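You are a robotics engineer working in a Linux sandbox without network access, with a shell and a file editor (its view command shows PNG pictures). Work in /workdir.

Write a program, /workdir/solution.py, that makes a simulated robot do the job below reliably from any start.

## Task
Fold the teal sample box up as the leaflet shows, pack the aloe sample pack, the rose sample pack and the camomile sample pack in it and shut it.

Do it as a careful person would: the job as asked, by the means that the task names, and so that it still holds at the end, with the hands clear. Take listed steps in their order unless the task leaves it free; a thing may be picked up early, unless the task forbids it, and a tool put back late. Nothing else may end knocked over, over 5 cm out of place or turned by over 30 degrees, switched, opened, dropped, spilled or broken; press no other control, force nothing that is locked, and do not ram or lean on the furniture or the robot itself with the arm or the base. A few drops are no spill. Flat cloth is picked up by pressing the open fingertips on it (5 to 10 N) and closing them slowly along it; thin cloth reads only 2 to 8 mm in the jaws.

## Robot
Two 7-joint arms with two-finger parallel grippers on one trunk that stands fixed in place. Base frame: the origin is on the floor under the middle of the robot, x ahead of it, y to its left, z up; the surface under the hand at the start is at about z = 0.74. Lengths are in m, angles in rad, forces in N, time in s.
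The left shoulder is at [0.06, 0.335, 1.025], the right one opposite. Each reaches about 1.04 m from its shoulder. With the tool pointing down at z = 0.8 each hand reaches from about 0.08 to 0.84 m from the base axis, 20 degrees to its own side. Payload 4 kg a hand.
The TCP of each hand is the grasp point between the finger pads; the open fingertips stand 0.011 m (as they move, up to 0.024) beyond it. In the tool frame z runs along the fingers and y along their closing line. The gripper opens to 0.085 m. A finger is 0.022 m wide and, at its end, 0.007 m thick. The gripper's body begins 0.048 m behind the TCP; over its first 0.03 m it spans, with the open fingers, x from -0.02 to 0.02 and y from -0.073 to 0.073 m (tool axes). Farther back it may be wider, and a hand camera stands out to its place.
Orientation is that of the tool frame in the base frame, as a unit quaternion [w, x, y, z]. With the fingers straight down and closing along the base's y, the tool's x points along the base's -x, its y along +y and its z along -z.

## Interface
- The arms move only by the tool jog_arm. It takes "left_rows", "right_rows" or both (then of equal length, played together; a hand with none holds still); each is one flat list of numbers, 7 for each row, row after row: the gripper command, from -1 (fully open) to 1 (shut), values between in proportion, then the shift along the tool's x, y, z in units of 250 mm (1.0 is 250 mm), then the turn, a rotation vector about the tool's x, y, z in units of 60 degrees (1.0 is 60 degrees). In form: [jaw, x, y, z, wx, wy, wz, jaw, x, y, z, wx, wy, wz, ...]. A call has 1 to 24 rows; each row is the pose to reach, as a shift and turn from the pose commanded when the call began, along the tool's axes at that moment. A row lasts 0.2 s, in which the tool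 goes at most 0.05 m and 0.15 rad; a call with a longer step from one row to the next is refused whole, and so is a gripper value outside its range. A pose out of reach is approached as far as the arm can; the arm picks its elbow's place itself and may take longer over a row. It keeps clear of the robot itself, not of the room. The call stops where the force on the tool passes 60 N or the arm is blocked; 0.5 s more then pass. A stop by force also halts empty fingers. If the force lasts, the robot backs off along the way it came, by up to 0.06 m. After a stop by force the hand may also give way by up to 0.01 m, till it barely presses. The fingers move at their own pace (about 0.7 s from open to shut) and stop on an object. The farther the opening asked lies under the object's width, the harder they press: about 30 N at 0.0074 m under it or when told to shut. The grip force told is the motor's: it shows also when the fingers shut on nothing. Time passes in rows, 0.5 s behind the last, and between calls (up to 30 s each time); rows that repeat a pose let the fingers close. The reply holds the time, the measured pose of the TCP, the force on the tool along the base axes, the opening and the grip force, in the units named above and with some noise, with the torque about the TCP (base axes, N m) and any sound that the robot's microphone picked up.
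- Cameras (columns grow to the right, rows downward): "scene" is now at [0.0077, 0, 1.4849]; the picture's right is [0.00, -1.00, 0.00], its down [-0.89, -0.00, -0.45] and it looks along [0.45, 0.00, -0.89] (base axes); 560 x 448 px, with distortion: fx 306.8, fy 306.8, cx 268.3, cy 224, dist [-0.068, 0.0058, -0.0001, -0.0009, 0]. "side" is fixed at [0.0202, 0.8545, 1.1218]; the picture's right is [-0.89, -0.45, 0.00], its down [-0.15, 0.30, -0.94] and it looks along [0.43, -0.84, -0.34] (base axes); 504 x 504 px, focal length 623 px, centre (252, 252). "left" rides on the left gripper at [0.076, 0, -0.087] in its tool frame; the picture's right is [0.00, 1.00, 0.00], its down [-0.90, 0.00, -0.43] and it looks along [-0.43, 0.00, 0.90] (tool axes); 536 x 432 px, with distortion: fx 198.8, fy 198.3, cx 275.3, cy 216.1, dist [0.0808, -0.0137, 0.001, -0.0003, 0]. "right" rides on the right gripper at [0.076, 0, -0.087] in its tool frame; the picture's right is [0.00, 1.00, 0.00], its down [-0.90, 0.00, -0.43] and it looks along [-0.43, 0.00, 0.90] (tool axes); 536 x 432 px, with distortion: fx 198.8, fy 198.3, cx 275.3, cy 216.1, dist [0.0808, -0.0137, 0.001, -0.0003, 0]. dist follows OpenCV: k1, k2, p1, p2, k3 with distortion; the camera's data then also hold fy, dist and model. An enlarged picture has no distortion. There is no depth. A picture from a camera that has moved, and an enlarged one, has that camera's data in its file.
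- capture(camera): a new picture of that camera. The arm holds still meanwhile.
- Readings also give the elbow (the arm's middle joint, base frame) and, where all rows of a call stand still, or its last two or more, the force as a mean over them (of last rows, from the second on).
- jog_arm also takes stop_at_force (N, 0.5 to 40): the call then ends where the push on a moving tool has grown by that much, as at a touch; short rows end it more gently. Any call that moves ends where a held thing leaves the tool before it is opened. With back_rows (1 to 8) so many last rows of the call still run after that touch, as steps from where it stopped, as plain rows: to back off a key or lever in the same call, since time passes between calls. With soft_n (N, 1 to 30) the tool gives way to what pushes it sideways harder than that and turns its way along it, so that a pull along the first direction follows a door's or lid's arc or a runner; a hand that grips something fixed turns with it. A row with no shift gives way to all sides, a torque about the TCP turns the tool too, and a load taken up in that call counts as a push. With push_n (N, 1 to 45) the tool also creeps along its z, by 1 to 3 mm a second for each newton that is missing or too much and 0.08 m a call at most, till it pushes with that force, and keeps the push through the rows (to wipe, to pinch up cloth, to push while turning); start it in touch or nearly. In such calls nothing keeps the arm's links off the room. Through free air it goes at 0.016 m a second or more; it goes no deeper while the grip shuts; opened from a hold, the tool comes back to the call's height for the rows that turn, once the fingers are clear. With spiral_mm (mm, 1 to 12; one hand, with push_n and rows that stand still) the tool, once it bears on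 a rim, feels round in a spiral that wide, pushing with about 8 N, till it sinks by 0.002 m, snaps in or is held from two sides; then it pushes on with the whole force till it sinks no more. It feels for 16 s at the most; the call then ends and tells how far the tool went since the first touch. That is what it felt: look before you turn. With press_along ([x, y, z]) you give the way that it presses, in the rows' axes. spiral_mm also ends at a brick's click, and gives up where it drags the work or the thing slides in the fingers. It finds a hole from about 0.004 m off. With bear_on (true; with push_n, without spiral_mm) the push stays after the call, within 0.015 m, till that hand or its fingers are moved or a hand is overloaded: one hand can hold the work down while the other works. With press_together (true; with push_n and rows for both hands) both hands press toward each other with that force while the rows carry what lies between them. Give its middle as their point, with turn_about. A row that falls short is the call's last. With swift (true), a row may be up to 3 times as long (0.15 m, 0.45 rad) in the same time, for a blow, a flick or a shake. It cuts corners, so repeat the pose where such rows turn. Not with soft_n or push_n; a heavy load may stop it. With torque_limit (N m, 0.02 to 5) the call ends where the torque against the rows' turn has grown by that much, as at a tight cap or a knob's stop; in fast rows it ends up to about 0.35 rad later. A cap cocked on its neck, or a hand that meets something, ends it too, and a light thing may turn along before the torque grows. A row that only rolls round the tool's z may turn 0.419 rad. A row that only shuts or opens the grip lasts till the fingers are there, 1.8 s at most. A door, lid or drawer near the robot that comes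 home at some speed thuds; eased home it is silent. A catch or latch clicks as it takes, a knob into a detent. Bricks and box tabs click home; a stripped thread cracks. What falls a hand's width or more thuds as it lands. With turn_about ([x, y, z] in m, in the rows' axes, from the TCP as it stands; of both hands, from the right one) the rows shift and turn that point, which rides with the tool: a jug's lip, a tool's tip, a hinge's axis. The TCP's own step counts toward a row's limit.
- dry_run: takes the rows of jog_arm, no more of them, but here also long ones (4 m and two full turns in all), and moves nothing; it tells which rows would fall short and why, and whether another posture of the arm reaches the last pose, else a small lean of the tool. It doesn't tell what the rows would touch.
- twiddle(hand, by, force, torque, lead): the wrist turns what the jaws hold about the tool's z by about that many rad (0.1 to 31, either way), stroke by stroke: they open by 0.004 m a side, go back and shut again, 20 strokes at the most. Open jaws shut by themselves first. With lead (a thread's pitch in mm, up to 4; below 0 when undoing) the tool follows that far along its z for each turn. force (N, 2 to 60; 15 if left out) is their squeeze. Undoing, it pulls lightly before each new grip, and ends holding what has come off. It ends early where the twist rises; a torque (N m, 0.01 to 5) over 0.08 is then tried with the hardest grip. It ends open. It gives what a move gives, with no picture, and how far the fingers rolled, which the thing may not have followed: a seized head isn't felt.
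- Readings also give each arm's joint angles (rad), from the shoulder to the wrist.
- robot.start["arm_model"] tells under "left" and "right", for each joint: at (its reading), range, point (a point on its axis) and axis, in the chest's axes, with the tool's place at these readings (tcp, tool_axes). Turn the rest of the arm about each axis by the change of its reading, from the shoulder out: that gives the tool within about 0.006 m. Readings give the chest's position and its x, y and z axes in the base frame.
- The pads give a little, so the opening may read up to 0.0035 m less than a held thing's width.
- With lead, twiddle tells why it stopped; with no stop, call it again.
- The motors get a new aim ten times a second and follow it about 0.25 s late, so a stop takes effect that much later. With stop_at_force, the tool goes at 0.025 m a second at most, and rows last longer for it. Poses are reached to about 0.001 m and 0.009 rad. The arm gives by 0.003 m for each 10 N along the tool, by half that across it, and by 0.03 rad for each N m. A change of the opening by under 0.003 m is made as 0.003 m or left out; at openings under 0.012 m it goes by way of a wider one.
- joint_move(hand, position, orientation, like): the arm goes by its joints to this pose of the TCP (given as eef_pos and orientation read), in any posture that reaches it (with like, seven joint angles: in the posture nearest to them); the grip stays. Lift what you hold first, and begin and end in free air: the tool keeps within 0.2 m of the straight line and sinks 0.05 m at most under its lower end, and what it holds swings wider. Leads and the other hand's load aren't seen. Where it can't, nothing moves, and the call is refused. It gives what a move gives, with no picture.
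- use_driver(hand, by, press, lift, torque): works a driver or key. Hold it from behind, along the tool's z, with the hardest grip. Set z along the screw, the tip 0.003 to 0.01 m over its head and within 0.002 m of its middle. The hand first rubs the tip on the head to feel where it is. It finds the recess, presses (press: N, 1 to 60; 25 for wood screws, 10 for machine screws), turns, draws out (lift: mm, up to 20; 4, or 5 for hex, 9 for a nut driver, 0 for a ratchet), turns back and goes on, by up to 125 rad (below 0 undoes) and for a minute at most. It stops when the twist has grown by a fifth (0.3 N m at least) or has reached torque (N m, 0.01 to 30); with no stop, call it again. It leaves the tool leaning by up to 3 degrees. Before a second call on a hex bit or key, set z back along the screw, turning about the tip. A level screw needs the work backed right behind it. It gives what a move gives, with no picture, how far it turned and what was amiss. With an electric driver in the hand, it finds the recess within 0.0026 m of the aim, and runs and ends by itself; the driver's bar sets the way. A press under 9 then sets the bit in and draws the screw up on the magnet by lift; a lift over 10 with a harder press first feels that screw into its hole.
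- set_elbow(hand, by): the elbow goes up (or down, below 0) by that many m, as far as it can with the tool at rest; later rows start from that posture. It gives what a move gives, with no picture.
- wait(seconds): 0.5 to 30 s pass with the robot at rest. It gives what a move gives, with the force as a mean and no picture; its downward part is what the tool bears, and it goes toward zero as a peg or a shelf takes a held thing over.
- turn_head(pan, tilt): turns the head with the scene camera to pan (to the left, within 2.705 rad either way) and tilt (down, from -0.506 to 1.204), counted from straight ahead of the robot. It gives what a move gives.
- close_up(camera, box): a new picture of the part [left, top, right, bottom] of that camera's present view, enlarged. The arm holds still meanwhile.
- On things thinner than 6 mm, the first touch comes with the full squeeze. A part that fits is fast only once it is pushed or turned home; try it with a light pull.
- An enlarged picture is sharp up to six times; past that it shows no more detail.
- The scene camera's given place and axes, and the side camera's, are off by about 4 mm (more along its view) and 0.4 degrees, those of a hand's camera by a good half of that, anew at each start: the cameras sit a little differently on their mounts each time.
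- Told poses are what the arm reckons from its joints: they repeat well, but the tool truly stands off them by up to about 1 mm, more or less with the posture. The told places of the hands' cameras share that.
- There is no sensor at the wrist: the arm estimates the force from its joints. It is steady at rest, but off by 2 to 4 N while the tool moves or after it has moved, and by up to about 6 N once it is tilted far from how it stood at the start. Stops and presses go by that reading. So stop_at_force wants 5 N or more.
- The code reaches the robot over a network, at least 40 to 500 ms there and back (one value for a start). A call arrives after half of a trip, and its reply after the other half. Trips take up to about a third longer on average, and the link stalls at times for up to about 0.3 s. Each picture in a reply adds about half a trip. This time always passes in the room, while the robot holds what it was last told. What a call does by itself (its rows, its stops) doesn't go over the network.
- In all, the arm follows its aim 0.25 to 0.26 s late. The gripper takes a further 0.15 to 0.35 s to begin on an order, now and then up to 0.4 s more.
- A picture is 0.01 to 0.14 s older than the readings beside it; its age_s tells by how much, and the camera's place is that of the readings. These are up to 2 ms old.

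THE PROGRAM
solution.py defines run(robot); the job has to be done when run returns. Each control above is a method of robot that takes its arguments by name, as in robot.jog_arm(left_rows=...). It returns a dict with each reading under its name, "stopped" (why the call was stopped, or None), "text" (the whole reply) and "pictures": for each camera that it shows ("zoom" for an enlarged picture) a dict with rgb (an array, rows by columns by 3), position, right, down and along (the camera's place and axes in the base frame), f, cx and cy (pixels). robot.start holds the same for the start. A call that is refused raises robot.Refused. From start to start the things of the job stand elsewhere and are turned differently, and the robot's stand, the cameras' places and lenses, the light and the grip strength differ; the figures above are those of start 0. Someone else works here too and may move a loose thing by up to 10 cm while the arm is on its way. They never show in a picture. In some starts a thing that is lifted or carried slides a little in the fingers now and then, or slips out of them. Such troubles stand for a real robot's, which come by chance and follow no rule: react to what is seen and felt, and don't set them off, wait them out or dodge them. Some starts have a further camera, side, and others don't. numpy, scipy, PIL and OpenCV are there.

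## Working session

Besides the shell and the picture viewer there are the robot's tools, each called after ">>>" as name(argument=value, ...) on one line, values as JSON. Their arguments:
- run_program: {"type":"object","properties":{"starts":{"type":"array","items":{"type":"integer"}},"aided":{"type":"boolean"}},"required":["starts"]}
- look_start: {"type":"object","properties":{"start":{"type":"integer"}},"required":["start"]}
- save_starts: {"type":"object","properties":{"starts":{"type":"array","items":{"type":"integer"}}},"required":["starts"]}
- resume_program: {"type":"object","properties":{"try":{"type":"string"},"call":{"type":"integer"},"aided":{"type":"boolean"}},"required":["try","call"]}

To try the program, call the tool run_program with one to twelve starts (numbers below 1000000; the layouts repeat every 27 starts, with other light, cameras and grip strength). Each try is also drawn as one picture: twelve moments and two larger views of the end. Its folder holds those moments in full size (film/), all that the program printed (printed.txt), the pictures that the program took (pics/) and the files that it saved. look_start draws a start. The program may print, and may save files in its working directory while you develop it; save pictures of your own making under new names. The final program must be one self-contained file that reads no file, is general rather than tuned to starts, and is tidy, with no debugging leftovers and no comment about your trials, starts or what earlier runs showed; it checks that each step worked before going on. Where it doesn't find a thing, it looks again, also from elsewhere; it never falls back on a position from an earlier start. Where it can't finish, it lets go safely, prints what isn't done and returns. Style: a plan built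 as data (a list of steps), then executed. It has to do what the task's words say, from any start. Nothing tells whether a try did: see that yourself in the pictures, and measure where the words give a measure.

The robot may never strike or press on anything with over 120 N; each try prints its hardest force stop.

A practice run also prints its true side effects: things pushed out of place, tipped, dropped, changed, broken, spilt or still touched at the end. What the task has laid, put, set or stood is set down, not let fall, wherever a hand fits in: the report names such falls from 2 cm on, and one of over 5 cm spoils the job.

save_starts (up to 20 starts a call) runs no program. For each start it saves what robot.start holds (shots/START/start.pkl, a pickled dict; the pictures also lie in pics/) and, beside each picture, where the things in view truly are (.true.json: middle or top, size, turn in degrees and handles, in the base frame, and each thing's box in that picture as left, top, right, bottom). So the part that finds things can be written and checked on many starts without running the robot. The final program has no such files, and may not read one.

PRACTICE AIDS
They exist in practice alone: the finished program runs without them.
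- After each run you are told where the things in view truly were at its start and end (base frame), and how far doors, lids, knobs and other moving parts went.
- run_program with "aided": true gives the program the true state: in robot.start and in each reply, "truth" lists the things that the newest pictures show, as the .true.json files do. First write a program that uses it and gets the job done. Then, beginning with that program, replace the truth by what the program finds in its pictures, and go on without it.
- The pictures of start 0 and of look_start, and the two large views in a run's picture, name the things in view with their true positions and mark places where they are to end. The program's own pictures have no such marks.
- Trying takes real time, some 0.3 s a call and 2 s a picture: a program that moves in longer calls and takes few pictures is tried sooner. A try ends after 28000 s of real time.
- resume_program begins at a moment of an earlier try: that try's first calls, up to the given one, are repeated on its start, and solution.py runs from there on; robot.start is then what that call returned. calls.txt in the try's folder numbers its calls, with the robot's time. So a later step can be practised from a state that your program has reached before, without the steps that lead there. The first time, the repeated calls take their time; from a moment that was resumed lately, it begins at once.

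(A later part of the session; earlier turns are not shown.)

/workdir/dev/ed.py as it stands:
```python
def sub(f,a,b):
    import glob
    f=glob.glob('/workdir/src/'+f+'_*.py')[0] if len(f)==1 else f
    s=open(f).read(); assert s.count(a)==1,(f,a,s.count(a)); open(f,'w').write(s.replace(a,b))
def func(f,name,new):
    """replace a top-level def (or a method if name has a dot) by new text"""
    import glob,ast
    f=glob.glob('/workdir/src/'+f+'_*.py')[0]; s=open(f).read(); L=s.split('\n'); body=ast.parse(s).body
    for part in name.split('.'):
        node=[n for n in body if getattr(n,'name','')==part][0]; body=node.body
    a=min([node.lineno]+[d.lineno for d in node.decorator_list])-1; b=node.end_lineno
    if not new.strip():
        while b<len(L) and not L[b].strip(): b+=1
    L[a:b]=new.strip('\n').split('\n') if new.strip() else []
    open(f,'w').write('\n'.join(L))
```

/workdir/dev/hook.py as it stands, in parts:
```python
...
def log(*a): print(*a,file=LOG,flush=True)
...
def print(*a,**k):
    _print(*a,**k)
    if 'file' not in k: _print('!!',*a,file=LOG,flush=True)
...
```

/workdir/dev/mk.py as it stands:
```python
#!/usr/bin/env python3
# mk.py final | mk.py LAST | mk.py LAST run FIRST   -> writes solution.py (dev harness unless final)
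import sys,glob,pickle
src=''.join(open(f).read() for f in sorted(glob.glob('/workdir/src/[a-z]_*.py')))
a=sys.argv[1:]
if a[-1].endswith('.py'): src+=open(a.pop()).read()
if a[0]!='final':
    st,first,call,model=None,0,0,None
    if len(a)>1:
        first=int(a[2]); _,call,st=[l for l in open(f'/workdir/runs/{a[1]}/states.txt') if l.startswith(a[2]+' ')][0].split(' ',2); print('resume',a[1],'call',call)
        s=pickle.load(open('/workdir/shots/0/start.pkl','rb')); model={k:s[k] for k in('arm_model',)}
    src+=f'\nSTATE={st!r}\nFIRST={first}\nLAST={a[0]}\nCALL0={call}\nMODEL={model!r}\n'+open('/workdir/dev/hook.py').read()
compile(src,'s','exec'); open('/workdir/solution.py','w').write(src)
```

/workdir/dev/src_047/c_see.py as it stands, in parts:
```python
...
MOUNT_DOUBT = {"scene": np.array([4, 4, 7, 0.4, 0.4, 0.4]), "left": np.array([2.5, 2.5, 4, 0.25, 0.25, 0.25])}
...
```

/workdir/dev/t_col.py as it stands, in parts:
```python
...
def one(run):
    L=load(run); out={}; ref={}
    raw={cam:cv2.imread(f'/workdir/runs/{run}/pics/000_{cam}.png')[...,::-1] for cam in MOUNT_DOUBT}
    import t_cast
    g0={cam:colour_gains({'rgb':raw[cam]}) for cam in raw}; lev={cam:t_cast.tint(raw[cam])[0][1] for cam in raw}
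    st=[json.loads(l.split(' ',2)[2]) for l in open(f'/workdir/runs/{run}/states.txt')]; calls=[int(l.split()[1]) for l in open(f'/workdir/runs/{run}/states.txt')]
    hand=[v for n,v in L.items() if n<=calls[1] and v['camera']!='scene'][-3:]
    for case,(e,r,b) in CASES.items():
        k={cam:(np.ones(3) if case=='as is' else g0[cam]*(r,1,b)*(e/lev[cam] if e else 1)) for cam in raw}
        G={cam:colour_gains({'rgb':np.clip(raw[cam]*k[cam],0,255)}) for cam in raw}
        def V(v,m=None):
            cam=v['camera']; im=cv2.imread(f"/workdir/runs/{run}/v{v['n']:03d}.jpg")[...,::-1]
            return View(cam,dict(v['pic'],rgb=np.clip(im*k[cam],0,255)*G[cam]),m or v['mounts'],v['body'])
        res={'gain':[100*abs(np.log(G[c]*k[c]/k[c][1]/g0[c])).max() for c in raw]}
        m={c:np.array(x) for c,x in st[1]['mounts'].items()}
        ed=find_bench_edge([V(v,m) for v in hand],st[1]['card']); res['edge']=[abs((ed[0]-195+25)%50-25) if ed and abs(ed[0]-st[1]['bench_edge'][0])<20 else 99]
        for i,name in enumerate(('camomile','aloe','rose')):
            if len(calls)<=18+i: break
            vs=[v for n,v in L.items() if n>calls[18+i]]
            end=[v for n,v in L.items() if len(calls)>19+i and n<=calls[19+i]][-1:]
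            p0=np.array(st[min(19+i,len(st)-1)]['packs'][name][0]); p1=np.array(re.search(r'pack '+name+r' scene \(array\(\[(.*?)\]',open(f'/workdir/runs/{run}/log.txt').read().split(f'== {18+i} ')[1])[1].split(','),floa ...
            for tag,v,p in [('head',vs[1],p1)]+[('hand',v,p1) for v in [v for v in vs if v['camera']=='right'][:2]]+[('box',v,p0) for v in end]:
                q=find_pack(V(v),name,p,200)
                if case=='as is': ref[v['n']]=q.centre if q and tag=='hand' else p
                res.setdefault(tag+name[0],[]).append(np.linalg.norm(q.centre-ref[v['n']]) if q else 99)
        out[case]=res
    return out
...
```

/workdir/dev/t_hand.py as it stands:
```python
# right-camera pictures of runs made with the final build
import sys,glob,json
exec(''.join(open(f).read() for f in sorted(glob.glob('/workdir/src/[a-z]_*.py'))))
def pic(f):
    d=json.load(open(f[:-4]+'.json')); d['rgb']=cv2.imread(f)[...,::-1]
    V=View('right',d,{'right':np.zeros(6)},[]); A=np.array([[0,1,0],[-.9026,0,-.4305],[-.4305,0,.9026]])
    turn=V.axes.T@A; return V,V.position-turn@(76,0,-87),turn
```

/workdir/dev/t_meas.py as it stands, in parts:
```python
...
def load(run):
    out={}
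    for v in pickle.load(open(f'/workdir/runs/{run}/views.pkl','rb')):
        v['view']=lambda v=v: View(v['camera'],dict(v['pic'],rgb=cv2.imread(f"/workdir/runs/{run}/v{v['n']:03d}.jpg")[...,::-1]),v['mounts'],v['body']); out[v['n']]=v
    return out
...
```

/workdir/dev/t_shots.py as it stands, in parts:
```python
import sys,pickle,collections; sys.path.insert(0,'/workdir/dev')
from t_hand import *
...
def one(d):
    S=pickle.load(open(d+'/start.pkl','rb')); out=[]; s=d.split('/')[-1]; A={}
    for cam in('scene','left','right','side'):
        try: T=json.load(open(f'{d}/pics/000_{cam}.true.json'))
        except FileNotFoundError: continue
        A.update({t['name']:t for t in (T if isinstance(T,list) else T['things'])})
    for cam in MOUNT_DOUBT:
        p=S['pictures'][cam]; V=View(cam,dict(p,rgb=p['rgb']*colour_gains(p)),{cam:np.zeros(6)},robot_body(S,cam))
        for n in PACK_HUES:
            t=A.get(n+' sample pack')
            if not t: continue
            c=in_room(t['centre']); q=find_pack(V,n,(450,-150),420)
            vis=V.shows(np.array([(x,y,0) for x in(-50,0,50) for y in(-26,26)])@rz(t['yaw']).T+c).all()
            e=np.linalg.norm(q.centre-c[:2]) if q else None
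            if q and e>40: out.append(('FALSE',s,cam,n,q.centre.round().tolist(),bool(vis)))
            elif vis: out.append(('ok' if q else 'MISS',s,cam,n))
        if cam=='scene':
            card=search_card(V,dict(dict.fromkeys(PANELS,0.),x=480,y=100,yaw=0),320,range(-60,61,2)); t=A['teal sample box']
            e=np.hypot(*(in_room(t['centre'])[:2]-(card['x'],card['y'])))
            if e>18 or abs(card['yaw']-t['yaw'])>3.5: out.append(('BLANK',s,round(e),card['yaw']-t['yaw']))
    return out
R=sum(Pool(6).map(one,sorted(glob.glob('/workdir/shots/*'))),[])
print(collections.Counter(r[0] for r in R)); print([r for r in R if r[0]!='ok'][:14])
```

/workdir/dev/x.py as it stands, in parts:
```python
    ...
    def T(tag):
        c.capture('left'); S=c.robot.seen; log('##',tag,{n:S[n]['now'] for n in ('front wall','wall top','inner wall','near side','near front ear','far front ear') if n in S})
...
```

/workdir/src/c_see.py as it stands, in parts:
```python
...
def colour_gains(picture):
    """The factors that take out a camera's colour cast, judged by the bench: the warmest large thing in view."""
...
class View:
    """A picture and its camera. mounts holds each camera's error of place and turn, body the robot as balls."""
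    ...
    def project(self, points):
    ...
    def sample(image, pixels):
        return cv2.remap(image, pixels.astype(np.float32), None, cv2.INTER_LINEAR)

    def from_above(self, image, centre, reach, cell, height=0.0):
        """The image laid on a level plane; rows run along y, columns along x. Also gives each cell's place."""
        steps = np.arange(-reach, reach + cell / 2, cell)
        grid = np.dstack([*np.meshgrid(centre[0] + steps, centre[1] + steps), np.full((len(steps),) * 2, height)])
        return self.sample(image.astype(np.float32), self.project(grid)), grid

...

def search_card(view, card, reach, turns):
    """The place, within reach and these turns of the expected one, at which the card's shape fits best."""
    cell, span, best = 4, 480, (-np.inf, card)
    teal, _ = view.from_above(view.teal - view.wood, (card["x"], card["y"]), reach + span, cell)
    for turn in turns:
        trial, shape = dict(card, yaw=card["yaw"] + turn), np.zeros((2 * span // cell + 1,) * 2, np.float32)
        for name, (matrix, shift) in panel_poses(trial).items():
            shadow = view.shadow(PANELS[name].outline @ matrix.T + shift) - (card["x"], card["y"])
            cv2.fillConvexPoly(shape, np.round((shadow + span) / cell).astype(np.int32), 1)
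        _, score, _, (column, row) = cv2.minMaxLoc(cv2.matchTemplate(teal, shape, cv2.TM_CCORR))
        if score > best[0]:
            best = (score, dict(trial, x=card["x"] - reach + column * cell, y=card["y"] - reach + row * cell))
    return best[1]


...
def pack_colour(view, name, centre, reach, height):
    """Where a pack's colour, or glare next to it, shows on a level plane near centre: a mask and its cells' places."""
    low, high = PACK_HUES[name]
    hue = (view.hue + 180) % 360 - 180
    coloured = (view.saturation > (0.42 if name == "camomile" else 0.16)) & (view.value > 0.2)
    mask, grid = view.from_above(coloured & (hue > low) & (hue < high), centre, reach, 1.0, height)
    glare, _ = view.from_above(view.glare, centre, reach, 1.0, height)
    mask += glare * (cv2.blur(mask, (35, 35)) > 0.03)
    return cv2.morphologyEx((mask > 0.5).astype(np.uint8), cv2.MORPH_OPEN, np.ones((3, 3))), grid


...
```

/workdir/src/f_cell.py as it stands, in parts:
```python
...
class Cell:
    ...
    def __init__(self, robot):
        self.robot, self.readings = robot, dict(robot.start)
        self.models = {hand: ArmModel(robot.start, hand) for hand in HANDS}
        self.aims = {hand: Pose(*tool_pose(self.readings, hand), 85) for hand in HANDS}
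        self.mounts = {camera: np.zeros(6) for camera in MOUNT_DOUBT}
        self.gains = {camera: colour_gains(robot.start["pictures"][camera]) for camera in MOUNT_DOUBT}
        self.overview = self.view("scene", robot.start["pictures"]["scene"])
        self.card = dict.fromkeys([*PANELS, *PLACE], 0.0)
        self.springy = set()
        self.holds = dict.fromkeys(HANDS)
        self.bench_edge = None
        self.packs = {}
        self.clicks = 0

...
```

View /tmp/m.png

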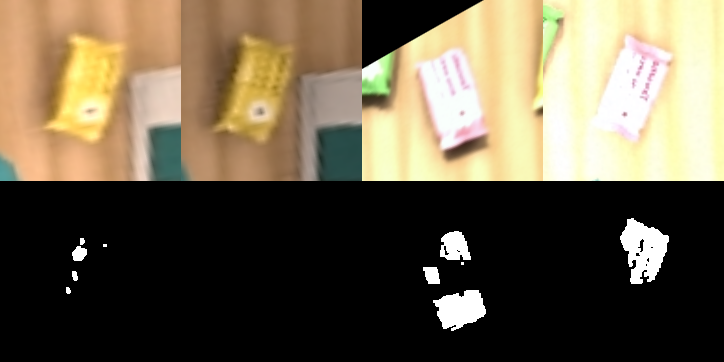

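```bash
cd /workdir && python3 - <<'E'
import sys; sys.path.insert(0,'/workdir/dev')
from ed import *
func('c','colour_gains','')
sub('c','''def search_card(''','''def colour_gains(camera, picture):
    """The factors that take out a camera's colour cast, judged by the wood: the warmest large thing on the bench."""
    view = View(camera, picture, {camera: np.zeros(6)}, [])
    colours = view.from_above(cv2.blur(view.rgb, (5, 5)), (760, 0), 400, 4)[0][:, :100].reshape(-1, 3) + 1
    colours = colours[colours[:, 1] > 0.4 * np.percentile(colours[:, 1], 90)]
    warmth = np.log(colours[:, 0] / colours[:, 2])
    wood = np.median(colours[abs(warmth - np.percentile(warmth, 85)) < 0.15], axis=0)
    red_burnt_out = (colours[:, 0] > 250).mean() > 0.15
    return np.clip(WOOD_TINT * wood[1] / wood, 0.75, (1 if red_burnt_out else 1.33, 1, 1.33))


def search_card(''')
sub('f','colour_gains(robot.start','colour_gains(camera, robot.start')
sub('c','(cv2.blur(mask, (35, 35)) > 0.03)','(cv2.blur(mask, (51, 51)) > 0.004)')
s=open('dev/t_shots.py').read().replace('colour_gains(p)','colour_gains(cam,p)')
s=s.replace("            if q and e>40","""            if vis and n=='camomile':
                h,g=V.from_above(V.hue,c,90,1.,16); sa,_=V.from_above(V.saturation,c,90,1.,16); r=np.linalg.norm(g[...,:2]-c[:2],axis=2); w=(r>60)&(h>15)&(h<65)&(sa>.2)
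                if V.from_above(V.value,c,90,1.,16)[0][w].mean()<.9: out.append(('hue',cam,np.median(h[(r<30)&(sa>.45)]),np.median(h[w]),np.percentile(h[w],99)))
            if q and e>40""").replace("if r[0]!='ok'][:14])","if r[0] not in('ok','hue')][:14])\nfor cam in MOUNT_DOUBT: print(cam,np.nanpercentile([r[2:] for r in R if r[:2]==('hue',cam)],[0,5,50,95,100],axis=0).T.astype(float).round(1).tolist())")
open('dev/t_shots.py','w').write(s)
s=open('dev/t_col.py').read().replace("colour_gains({'rgb':raw[cam]})","colour_gains(cam,dict(J[cam],rgb=raw[cam]))").replace("colour_gains({'rgb':np.clip(raw[cam]*k[cam],0,255)})","colour_gains(cam,dict(J[cam],rgb=np.clip(raw[cam]*k[cam],0,255)))").replace("    import t_cast\n","    import t_cast\n    J={cam:json.load(open(f'/workdir/runs/{run}/pics/000_{cam}.json')) for cam in raw}\n")
open('dev/t_col.py','w').write(s)
E
python3 dev/t_shots.py 2>&1 | tail -5;  python3 dev/t_col.py 2>&1 | tail -10
```

```text
Counter({'ok': 718, 'hue': 238, 'MISS': 1})
[('MISS', '23', 'right', 'rose')]
scene [[47.7, 48.7, 49.9, 52.0, 55.2], [34.3, 34.4, 34.8, 35.5, 35.8], [35.7, 36.0, 37.8, 44.4, 47.8]]
left [[48.3, 49.3, 50.3, 54.8, 57.7], [34.2, 34.6, 34.8, 35.2, 35.4], [35.7, 36.1, 36.8, 42.7, 43.8]]
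right [[48.0, 48.5, 49.6, 54.0, 57.1], [34.3, 34.4, 34.8, 35.2, 35.4], [35.6, 35.7, 36.4, 41.1, 43.4]]
as is     gain 0 edge 1 headc 1 handc 0 boxc 0 heada 1 handa 0 boxa 1 headr 1 handr 0 boxr 1
green     gain 0 edge 1 headc 1 handc 0 boxc 0 heada 1 handa 0 boxa 1 headr 1 handr 0 boxr 1
red       gain 0 edge 1 headc 1 handc 1 boxc 0 heada 1 handa 0 boxa 1 headr 1 handr 0 boxr 1
blue      gain 0 edge 1 headc 1 handc 0 boxc 0 heada 1 handa 0 boxa 1 headr 1 handr 0 boxr 1
yellow    gain 0 edge 1 headc 1 handc 1 boxc 0 heada 1 handa 0 boxa 1 headr 1 handr 0 boxr 1
dark      gain 0 edge 2 headc 1 handc 0 boxc 0 heada 1 handa 0 boxa 1 headr 1 handr 0 boxr 1
b200      gain 1 edge 1 headc 1 handc 1 boxc 1 heada 1 handa 0 boxa 1 headr 1 handr 0 boxr 1
b225      gain 2 edge 2!1 headc 3 handc 1 boxc 2 heada 1 handa 0 boxa 1 headr 1 handr 1 boxr 1
b250      gain 8 edge 2!6 headc 3!1 handc 5 boxc 1 heada 2 handa 1 boxa 2 headr 1!2 handr 0 boxr 1!2
b200red   gain 11 edge 4!3 headc 2 handc 2!2 boxc 1 heada 0 handa 1 boxa 1 headr 1 handr 1 boxr 1
```

```bash
cd /workdir && python3 - <<'E'
import sys; sys.path.insert(0,'/workdir/dev')
from ed import *
sub('c','''    colours = view.from_above(cv2.blur(view.rgb, (5, 5)), (760, 0), 400, 4)[0][:, :100].reshape(-1, 3) + 1
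    colours = colours[colours[:, 1] > 0.4 * np.percentile(colours[:, 1], 90)]
''','''    bench = np.dstack(np.meshgrid(np.arange(360, 760, 4), np.arange(-400, 400, 4), 0))
    colours = view.sample(cv2.blur(view.rgb, (5, 5)), view.project(bench)).reshape(-1, 3) + 1
    colours = colours[colours[:, 1] > 50]
''')
E
python3 dev/t_shots.py 2>&1 | tail -5 | cut -c1-80; python3 dev/mk.py None
```

```text
Counter({'ok': 719, 'hue': 238})
[]
scene [[47.7, 48.7, 49.9, 52.0, 55.2], [34.3, 34.4, 34.8, 35.5, 35.8], [35.7, 36
left [[48.3, 49.3, 50.3, 54.8, 57.7], [34.2, 34.6, 34.8, 35.2, 35.4], [35.7, 36.
right [[48.0, 48.5, 49.6, 54.0, 57.1], [34.3, 34.4, 34.8, 35.2, 35.4], [35.6, 35
```

>>> run_program(starts=[1132,5068,23,5014,5067,5002])

```text
start 1132: the program ran to its end; ended at 508 s after 254 calls; force stops 0; side effects: none; picture: runs/052_start1132/film.png
truly, at the start (base frame, m): teal sample box middle [0.425, 0.104, 0.741], turned 27.0 degrees; aloe sample pack middle [0.274, -0.19, 0.752], turned -69.0 degrees; teal sample box inside top [0.424, 0.106, 0.743], turned 27.0 degrees; rose sample pack middle [0.404, -0.18, 0.752], turned -105.0 degrees; camomile sample pack middle [0.5, -0.196, 0.752], turned -95.0 degrees; teal sample box right side middle [0.537, 0.161, 0.741], turned to 0.0 degrees (shut 90.0, open 0.0); sample box leaflet middle [0.734, 0.118, 0.873], turned -93.0 degrees; teal sample box right front ear middle [0.588, 0.061, 0.741], turned to -0.0 degrees (shut 90.0, open 0.0); teal sample box front wall middle [0.475, 0.005, 0.741], turned to -0.0 degrees (shut 90.0, open 0.0); teal sample box wall top middle [0.488, -0.02, 0.741], turned to -0.0 degrees (shut 90.0, open 0.0); teal sample box right back ear middle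 [0.487, 0.26, 0.741], turned to 0.0 degrees (shut 90.0, open 0.0); teal sample box inner wall middle [0.5, -0.044, 0.741], turned to -0.0 degrees (shut 90.0, open 0.0); teal sample box back wall middle [0.374, 0.203, 0.741], turned to -0.0 degrees (shut 90.0, open 0.0); teal sample box left side middle [0.312, 0.047, 0.741], turned to 0.0 degrees (shut 90.0, open 0.0); teal sample box left front ear middle [0.363, -0.053, 0.741], turned to -0.0 degrees (shut 90.0, open 0.0); teal sample box right lid wing middle [0.428, 0.353, 0.741], turned to 0.0 degrees (shut 90.0, open 0.0)
truly, at the end (base frame, m): teal sample box middle [0.427, 0.124, 0.741], turned 1.0 degrees; aloe sample pack middle [0.399, 0.089, 0.754]; teal sample box inside top [0.427, 0.126, 0.743], turned 1.0 degrees; rose sample pack middle [0.395, 0.165, 0.754]; camomile sample pack middle [0.481, 0.128, 0.754]; teal sample box wall top middle [0.429, 0.041, 0.791], turned to 88.6 degrees (shut 90.0, open 0.0); teal sample box front wall middle [0.429, 0.037, 0.766], turned to 89.4 degrees (shut 90.0, open 0.0); teal sample box inner wall middle [0.429, 0.044, 0.767], turned to 90.6 degrees (shut 90.0, open 0.0); teal sample box lid flap middle [0.429, 0.049, 0.767], turned to 86.0 degrees (shut 90.0, open 0.0); teal sample box back wall middle [0.425, 0.212, 0.766], turned to 87.5 degrees (shut 90.0, open 0.0); teal sample box right front ear middle [0.501, 0.042, 0.766], turned to 89.6 degrees (shut 90.0, open 0.0); teal sample box left front ear middle [0.356, 0.039, 0.766], turned to 89.6 degrees (shut 90.0, open 0.0); teal sample box right back ear middle [0.5, 0.209, 0.766], turned to 89.4 degrees (shut 90.0, open 0.0); teal sample box left back ear middle [0.352, 0.206, 0.766], turned to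 89.4 degrees (shut 90.0, open 0.0); teal sample box lid middle [0.427, 0.131, 0.789], turned to 93.7 degrees (shut 90.0, open 0.0); teal sample box right side middle [0.529, 0.126, 0.766], turned to 89.9 degrees (shut 90.0, open 0.0)
truly, parts that move: teal sample box right side turns from 90 (shut) to 0 (open) degrees: 0 at the start, 0 to 154.3 on the way, 89.9 at the end; teal sample box right front ear turns from 90 (shut) to 0 (open) degrees: -0 at the start, -56.2 to 126.8 on the way, 89.6 at the end; teal sample box front wall turns from 90 (shut) to 0 (open) degrees: -0 at the start, -0 to 90.5 on the way, 89.4 at the end; teal sample box wall top turns from 90 (shut) to 0 (open) degrees: -0 at the start, -0 to 98.6 on the way, 88.6 at the end; teal sample box right back ear turns from 90 (shut) to 0 (open) degrees: 0 at the start, -56.2 to 151.2 on the way, 89.4 at the end; teal sample box inner wall turns from 90 (shut) to 0 (open) degrees: -0 at the start, -0 to 108.7 on the way, 90.6 at the end; teal sample box back wall turns from 90 (shut) to 0 (open) degrees: -0 at the start, -0 to 90.6 on the way, 87.5 at the end; teal sample box left side turns from 90 (shut) to 0 (open) degrees: 0 at the start, 0 to 150 on the way, 90.1 at the end
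done to 21

start 5068: the program ran to its end; ended at 625 s after 269 calls; force stops 0; side effects: none; picture: runs/052_start5068/film.png
truly, at the start (base frame, m): teal sample box middle [0.468, 0.191, 0.741], turned -15.0 degrees; aloe sample pack middle [0.379, -0.073, 0.752], turned -84.0 degrees; teal sample box inside top [0.468, 0.193, 0.743], turned -15.0 degrees; rose sample pack middle [0.486, -0.153, 0.752], turned -91.0 degrees; camomile sample pack middle [0.64, -0.032, 0.752], turned -78.0 degrees; teal sample box back wall middle [0.497, 0.299, 0.741], turned to -0.0 degrees (shut 90.0, open 0.0); teal sample box left back ear middle [0.375, 0.331, 0.741], turned to 0.0 degrees (shut 90.0, open 0.0); teal sample box left side middle [0.346, 0.224, 0.741], turned to 0.0 degrees (shut 90.0, open 0.0); teal sample box right back ear middle [0.618, 0.265, 0.741], turned to 0.0 degrees (shut 90.0, open 0.0); teal sample box right side middle [0.59, 0.158, 0.741], turned to 0.0 degrees (shut 90.0, open 0.0); teal sample box lid middle [0.525, 0.401, 0.741], turned to 0.0 degrees (shut 90.0, open 0.0); teal sample box front wall middle [0.439, 0.084, 0.741], turned to -0.0 degrees (shut 90.0, open 0.0); teal sample box left lid wing middle [0.413, 0.435, 0.741], turned to 0.0 degrees (shut 90.0, open 0.0); teal sample box right lid wing middle [0.637, 0.374, 0.741], turned to 0.0 degrees (shut 90.0, open 0.0); teal sample box wall top middle [0.431, 0.057, 0.741], turned to -0.0 degrees (shut 90.0, open 0.0); teal sample box left front ear middle [0.317, 0.116, 0.741], turned to -0.0 degrees (shut 90.0, open 0.0)
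truly, at the end (base frame, m): teal sample box middle [0.438, 0.12, 0.741], turned -2.0 degrees; aloe sample pack middle [0.409, 0.086, 0.754]; teal sample box inside top [0.438, 0.122, 0.743], turned -2.0 degrees; rose sample pack middle [0.411, 0.163, 0.754]; camomile sample pack middle [0.496, 0.121, 0.754]; teal sample box wall top middle [0.434, 0.037, 0.791], turned to 86.1 degrees (shut 90.0, open 0.0); teal sample box front wall middle [0.434, 0.033, 0.766], turned to 89.4 degrees (shut 90.0, open 0.0); teal sample box inner wall middle [0.434, 0.04, 0.767], turned to 93.0 degrees (shut 90.0, open 0.0); teal sample box lid flap middle [0.435, 0.045, 0.768], turned to 86.3 degrees (shut 90.0, open 0.0); teal sample box back wall middle [0.441, 0.208, 0.766], turned to 87.5 degrees (shut 90.0, open 0.0); teal sample box left front ear middle [0.362, 0.04, 0.766], turned to 89.6 degrees (shut 90.0, open 0.0); teal sample box right front ear middle [0.507, 0.034, 0.766], turned to 89.6 degrees (shut 90.0, open 0.0); teal sample box left back ear middle [0.367, 0.206, 0.766], turned to 89.4 degrees (shut 90.0, open 0.0); teal sample box right back ear middle [0.515, 0.201, 0.766], turned to 89.4 degrees (shut 90.0, open 0.0); teal sample box lid middle [0.438, 0.127, 0.789], turned to 93.4 degrees (shut 90.0, open 0.0); teal sample box left lid wing middle [0.341, 0.128, 0.77], turned to 91.5 degrees (shut 90.0, open 0.0)
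truly, parts that move: teal sample box back wall turns from 90 (shut) to 0 (open) degrees: -0 at the start, -0 to 90.6 on the way, 87.5 at the end; teal sample box left back ear turns from 90 (shut) to 0 (open) degrees: 0 at the start, -52.1 to 138.9 on the way, 89.4 at the end; teal sample box left side turns from 90 (shut) to 0 (open) degrees: 0 at the start, 0 to 153 on the way, 89.7 at the end; teal sample box right back ear turns from 90 (shut) to 0 (open) degrees: 0 at the start, -45.7 to 151.8 on the way, 89.4 at the end; teal sample box right side turns from 90 (shut) to 0 (open) degrees: 0 at the start, 0 to 151.4 on the way, 90 at the end; teal sample box lid turns from 90 (shut) to 0 (open) degrees: 0 at the start, -2.4 to 93.4 on the way, 93.4 at the end; teal sample box front wall turns from 90 (shut) to 0 (open) degrees: -0 at the start, -0 to 90.5 on the way, 89.4 at the end; teal sample box left lid wing turns from 90 (shut) to 0 (open) degrees: 0 at the start, 0 to 161.4 on the way, 91.5 at the end
Not right yet: fold the near side up
done to 21

start 23: the program ran to its end; ended at 494 s after 274 calls; force stops 0; side effects: none; picture: runs/052_start23/film.png
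truly, at the start (base frame, m): teal sample box middle [0.462, 0.136, 0.741], turned -26.0 degrees; aloe sample pack middle [0.388, -0.213, 0.752], turned -68.0 degrees; teal sample box inside top [0.462, 0.137, 0.743], turned -26.0 degrees; rose sample pack middle [0.498, -0.17, 0.752], turned -68.0 degrees; camomile sample pack middle [0.677, -0.106, 0.752], turned -74.0 degrees; teal sample box back wall middle [0.51, 0.235, 0.741], turned to -0.0 degrees (shut 90.0, open 0.0); teal sample box left back ear middle [0.397, 0.29, 0.741], turned to 0.0 degrees (shut 90.0, open 0.0); teal sample box lid middle [0.557, 0.331, 0.741], turned to 0.0 degrees (shut 90.0, open 0.0); teal sample box left lid wing middle [0.454, 0.385, 0.741], turned to 0.0 degrees (shut 90.0, open 0.0); teal sample box left side middle [0.348, 0.191, 0.741], turned to 0.0 degrees (shut 90.0, open 0.0); teal sample box right back ear middle [0.623, 0.18, 0.741], turned to 0.0 degrees (shut 90.0, open 0.0); teal sample box right lid wing middle [0.663, 0.282, 0.741], turned to 0.0 degrees (shut 90.0, open 0.0); teal sample box right side middle [0.575, 0.08, 0.741], turned to 0.0 degrees (shut 90.0, open 0.0); teal sample box lid flap middle [0.602, 0.422, 0.741], turned to 0.0 degrees (shut 90.0, open 0.0); teal sample box right front ear middle [0.525, -0.021, 0.741], turned to -0.0 degrees (shut 90.0, open 0.0); teal sample box front wall middle [0.413, 0.036, 0.741], turned to -0.0 degrees (shut 90.0, open 0.0)
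truly, at the end (base frame, m): teal sample box middle [0.389, 0.125, 0.741], turned -5.0 degrees; aloe sample pack middle [0.34, 0.108, 0.754]; teal sample box inside top [0.389, 0.126, 0.743], turned -5.0 degrees; rose sample pack middle [0.498, -0.17, 0.752], turned -68.0 degrees; camomile sample pack middle [0.447, 0.122, 0.754]; teal sample box lid flap middle [0.414, 0.393, 0.874], turned to 48.4 degrees (shut 90.0, open 0.0); teal sample box lid middle [0.408, 0.321, 0.811], turned to -1.4 degrees (shut 90.0, open 0.0); teal sample box right lid wing middle [0.503, 0.304, 0.829], turned to 90.6 degrees (shut 90.0, open 0.0); teal sample box left lid wing middle [0.311, 0.323, 0.829], turned to 91.4 degrees (shut 90.0, open 0.0); teal sample box wall top middle [0.381, 0.041, 0.791], turned to 86.9 degrees (shut 90.0, open 0.0); teal sample box right front ear middle [0.453, 0.035, 0.766], turned to 89.6 degrees (shut 90.0, open 0.0); teal sample box front wall middle [0.381, 0.038, 0.766], turned to 89.4 degrees (shut 90.0, open 0.0); teal sample box inner wall middle [0.381, 0.045, 0.767], turned to 92.3 degrees (shut 90.0, open 0.0); teal sample box left front ear middle [0.309, 0.048, 0.766], turned to 89.6 degrees (shut 90.0, open 0.0); teal sample box back wall middle [0.399, 0.231, 0.755], turned to 33.0 degrees (shut 90.0, open 0.0); teal sample box right back ear middle [0.47, 0.199, 0.766], turned to 91.9 degrees (shut 90.0, open 0.0)
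truly, parts that move: teal sample box back wall turns from 90 (shut) to 0 (open) degrees: -0 at the start, -0 to 34.7 on the way, 33 at the end; teal sample box left back ear turns from 90 (shut) to 0 (open) degrees: 0 at the start, -50.3 to 154.2 on the way, 93.7 at the end; teal sample box lid turns from 90 (shut) to 0 (open) degrees: 0 at the start, -2.3 to 13 on the way, -1.4 at the end; teal sample box left lid wing turns from 90 (shut) to 0 (open) degrees: 0 at the start, 0 to 160.9 on the way, 91.4 at the end; teal sample box left side turns from 90 (shut) to 0 (open) degrees: 0 at the start, 0 to 152.6 on the way, 89.9 at the end; teal sample box right back ear turns from 90 (shut) to 0 (open) degrees: 0 at the start, -49.3 to 149.9 on the way, 91.9 at the end; teal sample box right lid wing turns from 90 (shut) to 0 (open) degrees: 0 at the start, -0.4 to 159.5 on the way, 90.6 at the end; teal sample box right side turns from 90 (shut) to 0 (open) degrees: 0 at the start, 0 to 152.4 on the way, 89.7 at the end
Not right yet: pack the aloe sample pack
Not right yet: pack the aloe sample pack
Not right yet: pack the aloe sample pack
Not right yet: pack the aloe sample pack
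NOT DONE 19 pack the aloe sample pack

start 5014: the program ran to its end; ended at 526 s after 269 calls; force stops 0; side effects: none; picture: runs/052_start5014/film.png
truly, at the start (base frame, m): teal sample box middle [0.468, 0.191, 0.741], turned -15.0 degrees; aloe sample pack middle [0.379, -0.073, 0.752], turned -84.0 degrees; teal sample box inside top [0.468, 0.193, 0.743], turned -15.0 degrees; rose sample pack middle [0.486, -0.153, 0.752], turned -91.0 degrees; camomile sample pack middle [0.64, -0.032, 0.752], turned -78.0 degrees; teal sample box back wall middle [0.497, 0.299, 0.741], turned to -0.0 degrees (shut 90.0, open 0.0); teal sample box right side middle [0.59, 0.158, 0.741], turned to 0.0 degrees (shut 90.0, open 0.0); teal sample box right back ear middle [0.618, 0.265, 0.741], turned to 0.0 degrees (shut 90.0, open 0.0); teal sample box left side middle [0.346, 0.224, 0.741], turned to 0.0 degrees (shut 90.0, open 0.0); teal sample box front wall middle [0.439, 0.084, 0.741], turned to -0.0 degrees (shut 90.0, open 0.0); teal sample box left back ear middle [0.375, 0.331, 0.741], turned to 0.0 degrees (shut 90.0, open 0.0); teal sample box wall top middle [0.431, 0.057, 0.741], turned to -0.0 degrees (shut 90.0, open 0.0); teal sample box lid middle [0.525, 0.401, 0.741], turned to 0.0 degrees (shut 90.0, open 0.0); teal sample box right front ear middle [0.56, 0.05, 0.741], turned to -0.0 degrees (shut 90.0, open 0.0); teal sample box inner wall middle [0.424, 0.031, 0.741], turned to -0.0 degrees (shut 90.0, open 0.0); teal sample box right lid wing middle [0.637, 0.374, 0.741], turned to 0.0 degrees (shut 90.0, open 0.0)
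truly, at the end (base frame, m): teal sample box middle [0.436, 0.123, 0.741], turned -3.0 degrees; aloe sample pack middle [0.408, 0.09, 0.754]; teal sample box inside top [0.436, 0.124, 0.743], turned -3.0 degrees; rose sample pack middle [0.408, 0.165, 0.754]; camomile sample pack middle [0.495, 0.121, 0.754]; teal sample box wall top middle [0.432, 0.039, 0.791], turned to 87.3 degrees (shut 90.0, open 0.0); teal sample box front wall middle [0.432, 0.036, 0.766], turned to 89.4 degrees (shut 90.0, open 0.0); teal sample box inner wall middle [0.432, 0.043, 0.767], turned to 91.8 degrees (shut 90.0, open 0.0); teal sample box lid flap middle [0.432, 0.048, 0.767], turned to 86.1 degrees (shut 90.0, open 0.0); teal sample box back wall middle [0.44, 0.21, 0.766], turned to 87.5 degrees (shut 90.0, open 0.0); teal sample box left front ear middle [0.36, 0.043, 0.766], turned to 89.6 degrees (shut 90.0, open 0.0); teal sample box right front ear middle [0.504, 0.036, 0.766], turned to 89.6 degrees (shut 90.0, open 0.0); teal sample box left back ear middle [0.365, 0.209, 0.766], turned to 89.4 degrees (shut 90.0, open 0.0); teal sample box right back ear middle [0.514, 0.203, 0.766], turned to 89.4 degrees (shut 90.0, open 0.0); teal sample box lid middle [0.436, 0.13, 0.789], turned to 93.6 degrees (shut 90.0, open 0.0); teal sample box left lid wing middle [0.339, 0.131, 0.77], turned to 90.7 degrees (shut 90.0, open 0.0)
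truly, parts that move: teal sample box back wall turns from 90 (shut) to 0 (open) degrees: -0 at the start, -0 to 90.6 on the way, 87.5 at the end; teal sample box right side turns from 90 (shut) to 0 (open) degrees: 0 at the start, 0 to 151.3 on the way, 89.6 at the end; teal sample box right back ear turns from 90 (shut) to 0 (open) degrees: 0 at the start, -45.2 to 152.2 on the way, 89.4 at the end; teal sample box left side turns from 90 (shut) to 0 (open) degrees: 0 at the start, 0 to 154 on the way, 89.7 at the end; teal sample box front wall turns from 90 (shut) to 0 (open) degrees: -0 at the start, -0 to 90.6 on the way, 89.4 at the end; teal sample box left back ear turns from 90 (shut) to 0 (open) degrees: 0 at the start, -55.6 to 135.1 on the way, 89.4 at the end; teal sample box wall top turns from 90 (shut) to 0 (open) degrees: -0 at the start, -0 to 98.5 on the way, 87.3 at the end; teal sample box lid turns from 90 (shut) to 0 (open) degrees: 0 at the start, -2.3 to 93.6 on the way, 93.6 at the end
Not right yet: fold the near side up
done to 21

start 5067: the program ran to its end; ended at 503 s after 250 calls; force stops 0; side effects: none; picture: runs/052_start5067/film.png
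truly, at the start (base frame, m): teal sample box middle [0.467, 0.195, 0.741], turned -10.0 degrees; aloe sample pack middle [0.359, -0.168, 0.752], turned -86.0 degrees; teal sample box inside top [0.468, 0.197, 0.743], turned -10.0 degrees; rose sample pack middle [0.444, -0.119, 0.752], turned -108.0 degrees; camomile sample pack middle [0.561, -0.159, 0.752], turned -81.0 degrees; teal sample box back wall middle [0.486, 0.304, 0.741], turned to -0.0 degrees (shut 90.0, open 0.0); teal sample box left back ear middle [0.362, 0.326, 0.741], turned to 0.0 degrees (shut 90.0, open 0.0); teal sample box left side middle [0.343, 0.217, 0.741], turned to 0.0 degrees (shut 90.0, open 0.0); teal sample box right back ear middle [0.61, 0.282, 0.741], turned to 0.0 degrees (shut 90.0, open 0.0); teal sample box lid middle [0.505, 0.409, 0.741], turned to 0.0 degrees (shut 90.0, open 0.0); teal sample box right side middle [0.592, 0.173, 0.741], turned to 0.0 degrees (shut 90.0, open 0.0); teal sample box left lid wing middle [0.391, 0.432, 0.741], turned to 0.0 degrees (shut 90.0, open 0.0); teal sample box front wall middle [0.448, 0.085, 0.741], turned to -0.0 degrees (shut 90.0, open 0.0); teal sample box right lid wing middle [0.62, 0.392, 0.741], turned to 0.0 degrees (shut 90.0, open 0.0); teal sample box wall top middle [0.443, 0.058, 0.741], turned to -0.0 degrees (shut 90.0, open 0.0); teal sample box left front ear middle [0.324, 0.106, 0.741], turned to -0.0 degrees (shut 90.0, open 0.0)
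truly, at the end (base frame, m): teal sample box middle [0.432, 0.12, 0.741], turned 0.0 degrees; aloe sample pack middle [0.403, 0.088, 0.754]; teal sample box inside top [0.432, 0.121, 0.743], turned 0.0 degrees; rose sample pack middle [0.402, 0.163, 0.754]; camomile sample pack middle [0.487, 0.123, 0.754]; teal sample box wall top middle [0.431, 0.036, 0.791], turned to 87.9 degrees (shut 90.0, open 0.0); teal sample box front wall middle [0.431, 0.033, 0.766], turned to 89.4 degrees (shut 90.0, open 0.0); teal sample box inner wall middle [0.431, 0.04, 0.767], turned to 91.3 degrees (shut 90.0, open 0.0); teal sample box lid flap middle [0.431, 0.044, 0.768], turned to 86.4 degrees (shut 90.0, open 0.0); teal sample box back wall middle [0.432, 0.207, 0.766], turned to 87.5 degrees (shut 90.0, open 0.0); teal sample box right front ear middle [0.503, 0.036, 0.766], turned to 89.6 degrees (shut 90.0, open 0.0); teal sample box left front ear middle [0.359, 0.037, 0.766], turned to 89.6 degrees (shut 90.0, open 0.0); teal sample box left back ear middle [0.358, 0.204, 0.766], turned to 89.4 degrees (shut 90.0, open 0.0); teal sample box right back ear middle [0.506, 0.203, 0.766], turned to 89.4 degrees (shut 90.0, open 0.0); teal sample box lid middle [0.432, 0.127, 0.789], turned to 93.2 degrees (shut 90.0, open 0.0); teal sample box right lid wing middle [0.529, 0.123, 0.77], turned to 89.6 degrees (shut 90.0, open 0.0)
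truly, parts that move: teal sample box back wall turns from 90 (shut) to 0 (open) degrees: -0 at the start, -0.1 to 90.6 on the way, 87.5 at the end; teal sample box left back ear turns from 90 (shut) to 0 (open) degrees: 0 at the start, -39 to 136 on the way, 89.4 at the end; teal sample box left side turns from 90 (shut) to 0 (open) degrees: 0 at the start, 0 to 149.7 on the way, 89.9 at the end; teal sample box right back ear turns from 90 (shut) to 0 (open) degrees: 0 at the start, -50 to 151.4 on the way, 89.4 at the end; teal sample box lid turns from 90 (shut) to 0 (open) degrees: 0 at the start, -2.4 to 93.2 on the way, 93.2 at the end; teal sample box right side turns from 90 (shut) to 0 (open) degrees: 0 at the start, 0 to 152.5 on the way, 90.1 at the end; teal sample box left lid wing turns from 90 (shut) to 0 (open) degrees: 0 at the start, 0 to 162.2 on the way, 91.8 at the end; teal sample box front wall turns from 90 (shut) to 0 (open) degrees: -0 at the start, -0 to 90.6 on the way, 89.4 at the end
done to 21

start 5002: the program ran to its end; ended at 546 s after 272 calls; force stops 0; side effects: none; picture: runs/052_start5002/film.png
truly, at the start (base frame, m): teal sample box middle [0.548, 0.175, 0.741], turned -19.0 degrees; aloe sample pack middle [0.432, -0.12, 0.752], turned -70.0 degrees; teal sample box inside top [0.549, 0.177, 0.743], turned -19.0 degrees; rose sample pack middle [0.546, -0.116, 0.752], turned -95.0 degrees; camomile sample pack middle [0.65, -0.177, 0.752], turned -107.0 degrees; teal sample box left side middle [0.429, 0.216, 0.741], turned to 0.0 degrees (shut 90.0, open 0.0); teal sample box back wall middle [0.584, 0.281, 0.741], turned to -0.0 degrees (shut 90.0, open 0.0); teal sample box front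 wall middle [0.513, 0.07, 0.741], turned to -0.0 degrees (shut 90.0, open 0.0); teal sample box left back ear middle [0.464, 0.321, 0.741], turned to 0.0 degrees (shut 90.0, open 0.0); teal sample box left front ear middle [0.393, 0.109, 0.741], turned to -0.0 degrees (shut 90.0, open 0.0); teal sample box inner wall middle [0.495, 0.018, 0.741], turned to -0.0 degrees (shut 90.0, open 0.0); teal sample box wall top middle [0.504, 0.044, 0.741], turned to -0.0 degrees (shut 90.0, open 0.0); teal sample box right side middle [0.668, 0.135, 0.741], turned to 0.0 degrees (shut 90.0, open 0.0); teal sample box right front ear middle [0.632, 0.029, 0.741], turned to -0.0 degrees (shut 90.0, open 0.0); teal sample box right back ear middle [0.703, 0.24, 0.741], turned to 0.0 degrees (shut 90.0, open 0.0); teal sample box lid middle [0.618, 0.381, 0.741], turned to 0.0 degrees (shut 90.0, open 0.0)
truly, at the end (base frame, m): teal sample box middle [0.483, 0.122, 0.741], turned 0.0 degrees; aloe sample pack middle [0.458, 0.089, 0.754]; teal sample box inside top [0.483, 0.124, 0.743], turned 0.0 degrees; rose sample pack middle [0.456, 0.165, 0.754]; camomile sample pack middle [0.54, 0.129, 0.754]; teal sample box wall top middle [0.483, 0.039, 0.791], turned to 87.6 degrees (shut 90.0, open 0.0); teal sample box front wall middle [0.483, 0.035, 0.766], turned to 89.4 degrees (shut 90.0, open 0.0); teal sample box inner wall middle [0.483, 0.042, 0.767], turned to 91.5 degrees (shut 90.0, open 0.0); teal sample box lid flap middle [0.483, 0.047, 0.767], turned to 86.1 degrees (shut 90.0, open 0.0); teal sample box back wall middle [0.482, 0.21, 0.766], turned to 87.5 degrees (shut 90.0, open 0.0); teal sample box right front ear middle [0.556, 0.039, 0.766], turned to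 89.6 degrees (shut 90.0, open 0.0); teal sample box left front ear middle [0.411, 0.038, 0.766], turned to 89.6 degrees (shut 90.0, open 0.0); teal sample box right back ear middle [0.557, 0.206, 0.766], turned to 89.4 degrees (shut 90.0, open 0.0); teal sample box left back ear middle [0.409, 0.205, 0.766], turned to 89.4 degrees (shut 90.0, open 0.0); teal sample box lid middle [0.483, 0.129, 0.789], turned to 93.6 degrees (shut 90.0, open 0.0); teal sample box right lid wing middle [0.579, 0.127, 0.77], turned to 91.0 degrees (shut 90.0, open 0.0)
truly, parts that move: teal sample box left side turns from 90 (shut) to 0 (open) degrees: 0 at the start, 0 to 153.7 on the way, 90.1 at the end; teal sample box back wall turns from 90 (shut) to 0 (open) degrees: -0 at the start, -0.1 to 90.6 on the way, 87.5 at the end; teal sample box front wall turns from 90 (shut) to 0 (open) degrees: -0 at the start, -0 to 90.5 on the way, 89.4 at the end; teal sample box left back ear turns from 90 (shut) to 0 (open) degrees: 0 at the start, -55.1 to 134.3 on the way, 89.4 at the end; teal sample box left front ear turns from 90 (shut) to 0 (open) degrees: -0 at the start, -55.1 to 127.2 on the way, 89.6 at the end; teal sample box inner wall turns from 90 (shut) to 0 (open) degrees: -0 at the start, -0 to 106.5 on the way, 91.5 at the end; teal sample box wall top turns from 90 (shut) to 0 (open) degrees: -0 at the start, -0 to 98.5 on the way, 87.6 at the end; teal sample box right side turns from 90 (shut) to 0 (open) degrees: 0 at the start, 0 to 149.4 on the way, 89.6 at the end
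Not right yet: fold the near side up
done to 21
```

```bash
cd /workdir; rm -rf dev/src_052; cp -r src dev/src_052; awk '/^== 19/{p=1} p' runs/052_start23/log.txt | grep "pack aloe" | sed 's/true None None//; s/array//g' | head -9 | cut -c1-100; cat > /tmp/t6.py <<'E'
import sys,json; sys.path.insert(0,'/workdir/dev')
from t_meas import *
run='052_start23'; L=load(run); A=np.array([[0,1,0],[-.9026,0,-.4305],[-.4305,0,.9026]])
g=colour_gains('right',dict(json.load(open(f'/workdir/runs/{run}/pics/000_right.json')),rgb=cv2.imread(f'/workdir/runs/{run}/pics/000_right.png')[...,::-1]))
c0=int(open(f'/workdir/runs/{run}/states.txt').readlines()[19].split()[1]); ims=[]
for v in [v for n,v in L.items() if n>c0 and v['camera']=='right'][:5]:
    V=View('right',dict(v['pic'],rgb=v['view']().rgb*g),v['mounts'],[]); turn=V.axes.T@A; tcp=V.position-turn@(76,0,-87); h=16. if tcp[2]>65 else tcp[2]-11
    ims.append(np.vstack([V.from_above(V.rgb[...,::-1],tcp,90,1.,h)[0],np.dstack([pack_colour(V,'aloe',tcp,90,h)[0]*255]*3)]))
cv2.imwrite('/tmp/m.png',np.clip(np.hstack(ims),0,255).astype(np.uint8))
E
python3 /tmp/t6.py
```

```text
   pack aloe scene (([ 386.6, -213.4]), 111, ([95.8, 52.4])) 
   pack aloe right (([ 387.3, -211.8]), 112, ([94.6, 50.5])) 
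   pack aloe right (([ 387.4, -211.8]), 112, ([94.7, 50.3])) 
   pack aloe scene (([380. , 105.9]), 151, ([103.3,  52.3])) 
   pack aloe scene (([379.8, 105.8]), 151, ([103.4,  52.2])) 
   pack aloe right (([381.2, 104.1]), 153, ([99.4, 53.8])) 
   pack aloe right (([380.3, 103.5]), 151, ([99.1, 54.2])) 
   pack aloe scene (([364.9, 106.5]), 150, ([103.4,  52.5])) 
   pack aloe scene (([364.9, 106.4]), 150, ([103.4,  52.7])) 
```

View /tmp/m.png

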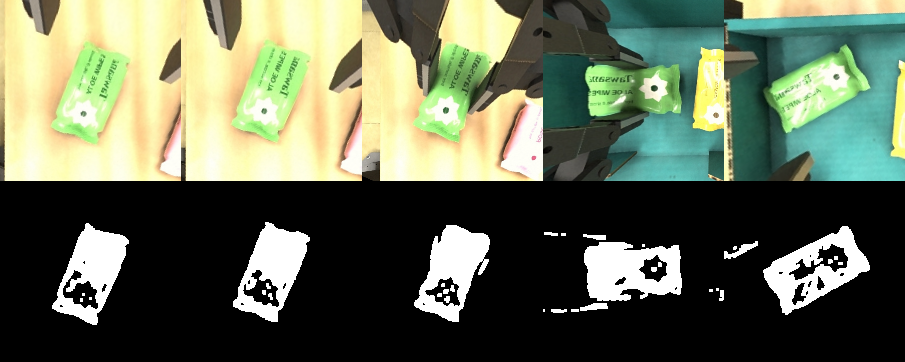

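```bash
cd /workdir; awk '/^== 19/{p=1} p' runs/052_start23/log.txt | sed -E 's/true None None//; s/array//g; s/ l \[[^|]*\|//; s/ q\[.*//; s/ +/ /g' | sed -n '11,42p' | cut -c1-90
```

```text
 look#203 [438.8 128.8 -1. ] off 0.1 [0.95] 
 go#204 t400 r [-27.7 -0.4 45.2] F[-2 -3 2] g42.0/4
 go#206 t404 r [-59.7 -0. 92.6] F[-1 0 1] g60.0/0
 go#207 t405 r [-27.4 52. 46.9] F[0 0 0] g0.0/34
 go#208 t408 r [-27.8 4.8 52. ] F[ 0 -1 -1] g0.0/34
 go#209 t410 r [ 0.1 -220.5 148.8] F[-2 -1 1] g60.0/0
 look#210 [428. 128.6 -2.3] off 13.1 [0.95] 
 pack aloe scene (([380. , 105.9]), 151, ([103.3, 52.3])) 
!! Not right yet: pack the aloe sample pack
 look#212 [428. 128.6 -2.3] off 0.1 [0.95] 
 pack aloe scene (([379.8, 105.8]), 151, ([103.4, 52.2])) 
 go#214 t413 r [-47.7 -24. 102.7] F[-1 -1 1] g60.0/0
 pack aloe right (([381.2, 104.1]), 153, ([99.4, 53.8])) 
 go#216 t414 r [-45.4 -26.4 82.9] F[-1 0 1] g60.0/0
 pack aloe right (([380.3, 103.5]), 151, ([99.1, 54.2])) 
 go#218 t417 r [-46.5 -26.5 27.7] F[-1 0 0] g60.0/0
 go#219 t419 r [-46.4 -26.3 28.2] F[-1 0 1] g42.4/5
 go#220 t420 r [-46.3 -26.5 58.3] F[-1 0 -1] g42.4/5
 look#222 [428.5 128.7 -2.1] off 1.0 [0.93] 
 go#223 t423 r [-27.8 -0.4 45.4] F[-2 0 0] g42.4/4
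 go#225 t427 r [-62. 0.3 93.1] F[-1 -1 -1] g60.4/0
 go#226 t429 r [-28.2 51.9 46.8] F[ 0 -1 1] g0.0/29
 go#227 t432 r [-27.9 4.7 51.9] F[-2 -2 0] g0.0/28
 go#228 t434 r [ -0.4 -220.4 149.1] F[-1 -1 1] g60.4/0
 look#229 [414.5 127.9 -3.4] off 16.2 [0.94] 
 pack aloe scene (([364.9, 106.5]), 150, ([103.4, 52.5])) 
!! Not right yet: pack the aloe sample pack
 look#231 [414.3 127.9 -3.4] off 0.4 [0.96] 
 pack aloe scene (([364.9, 106.4]), 150, ([103.4, 52.7])) 
 go#233 t436 r [-47.9 -24.2 102.7] F[-1 -1 2] g60.4/0
 pack aloe right (([366. , 103.9]), 150, ([98.7, 53.5])) 
 go#235 t438 r [-47. -26.7 82.7] F[-1 0 1] g60.0/0
```

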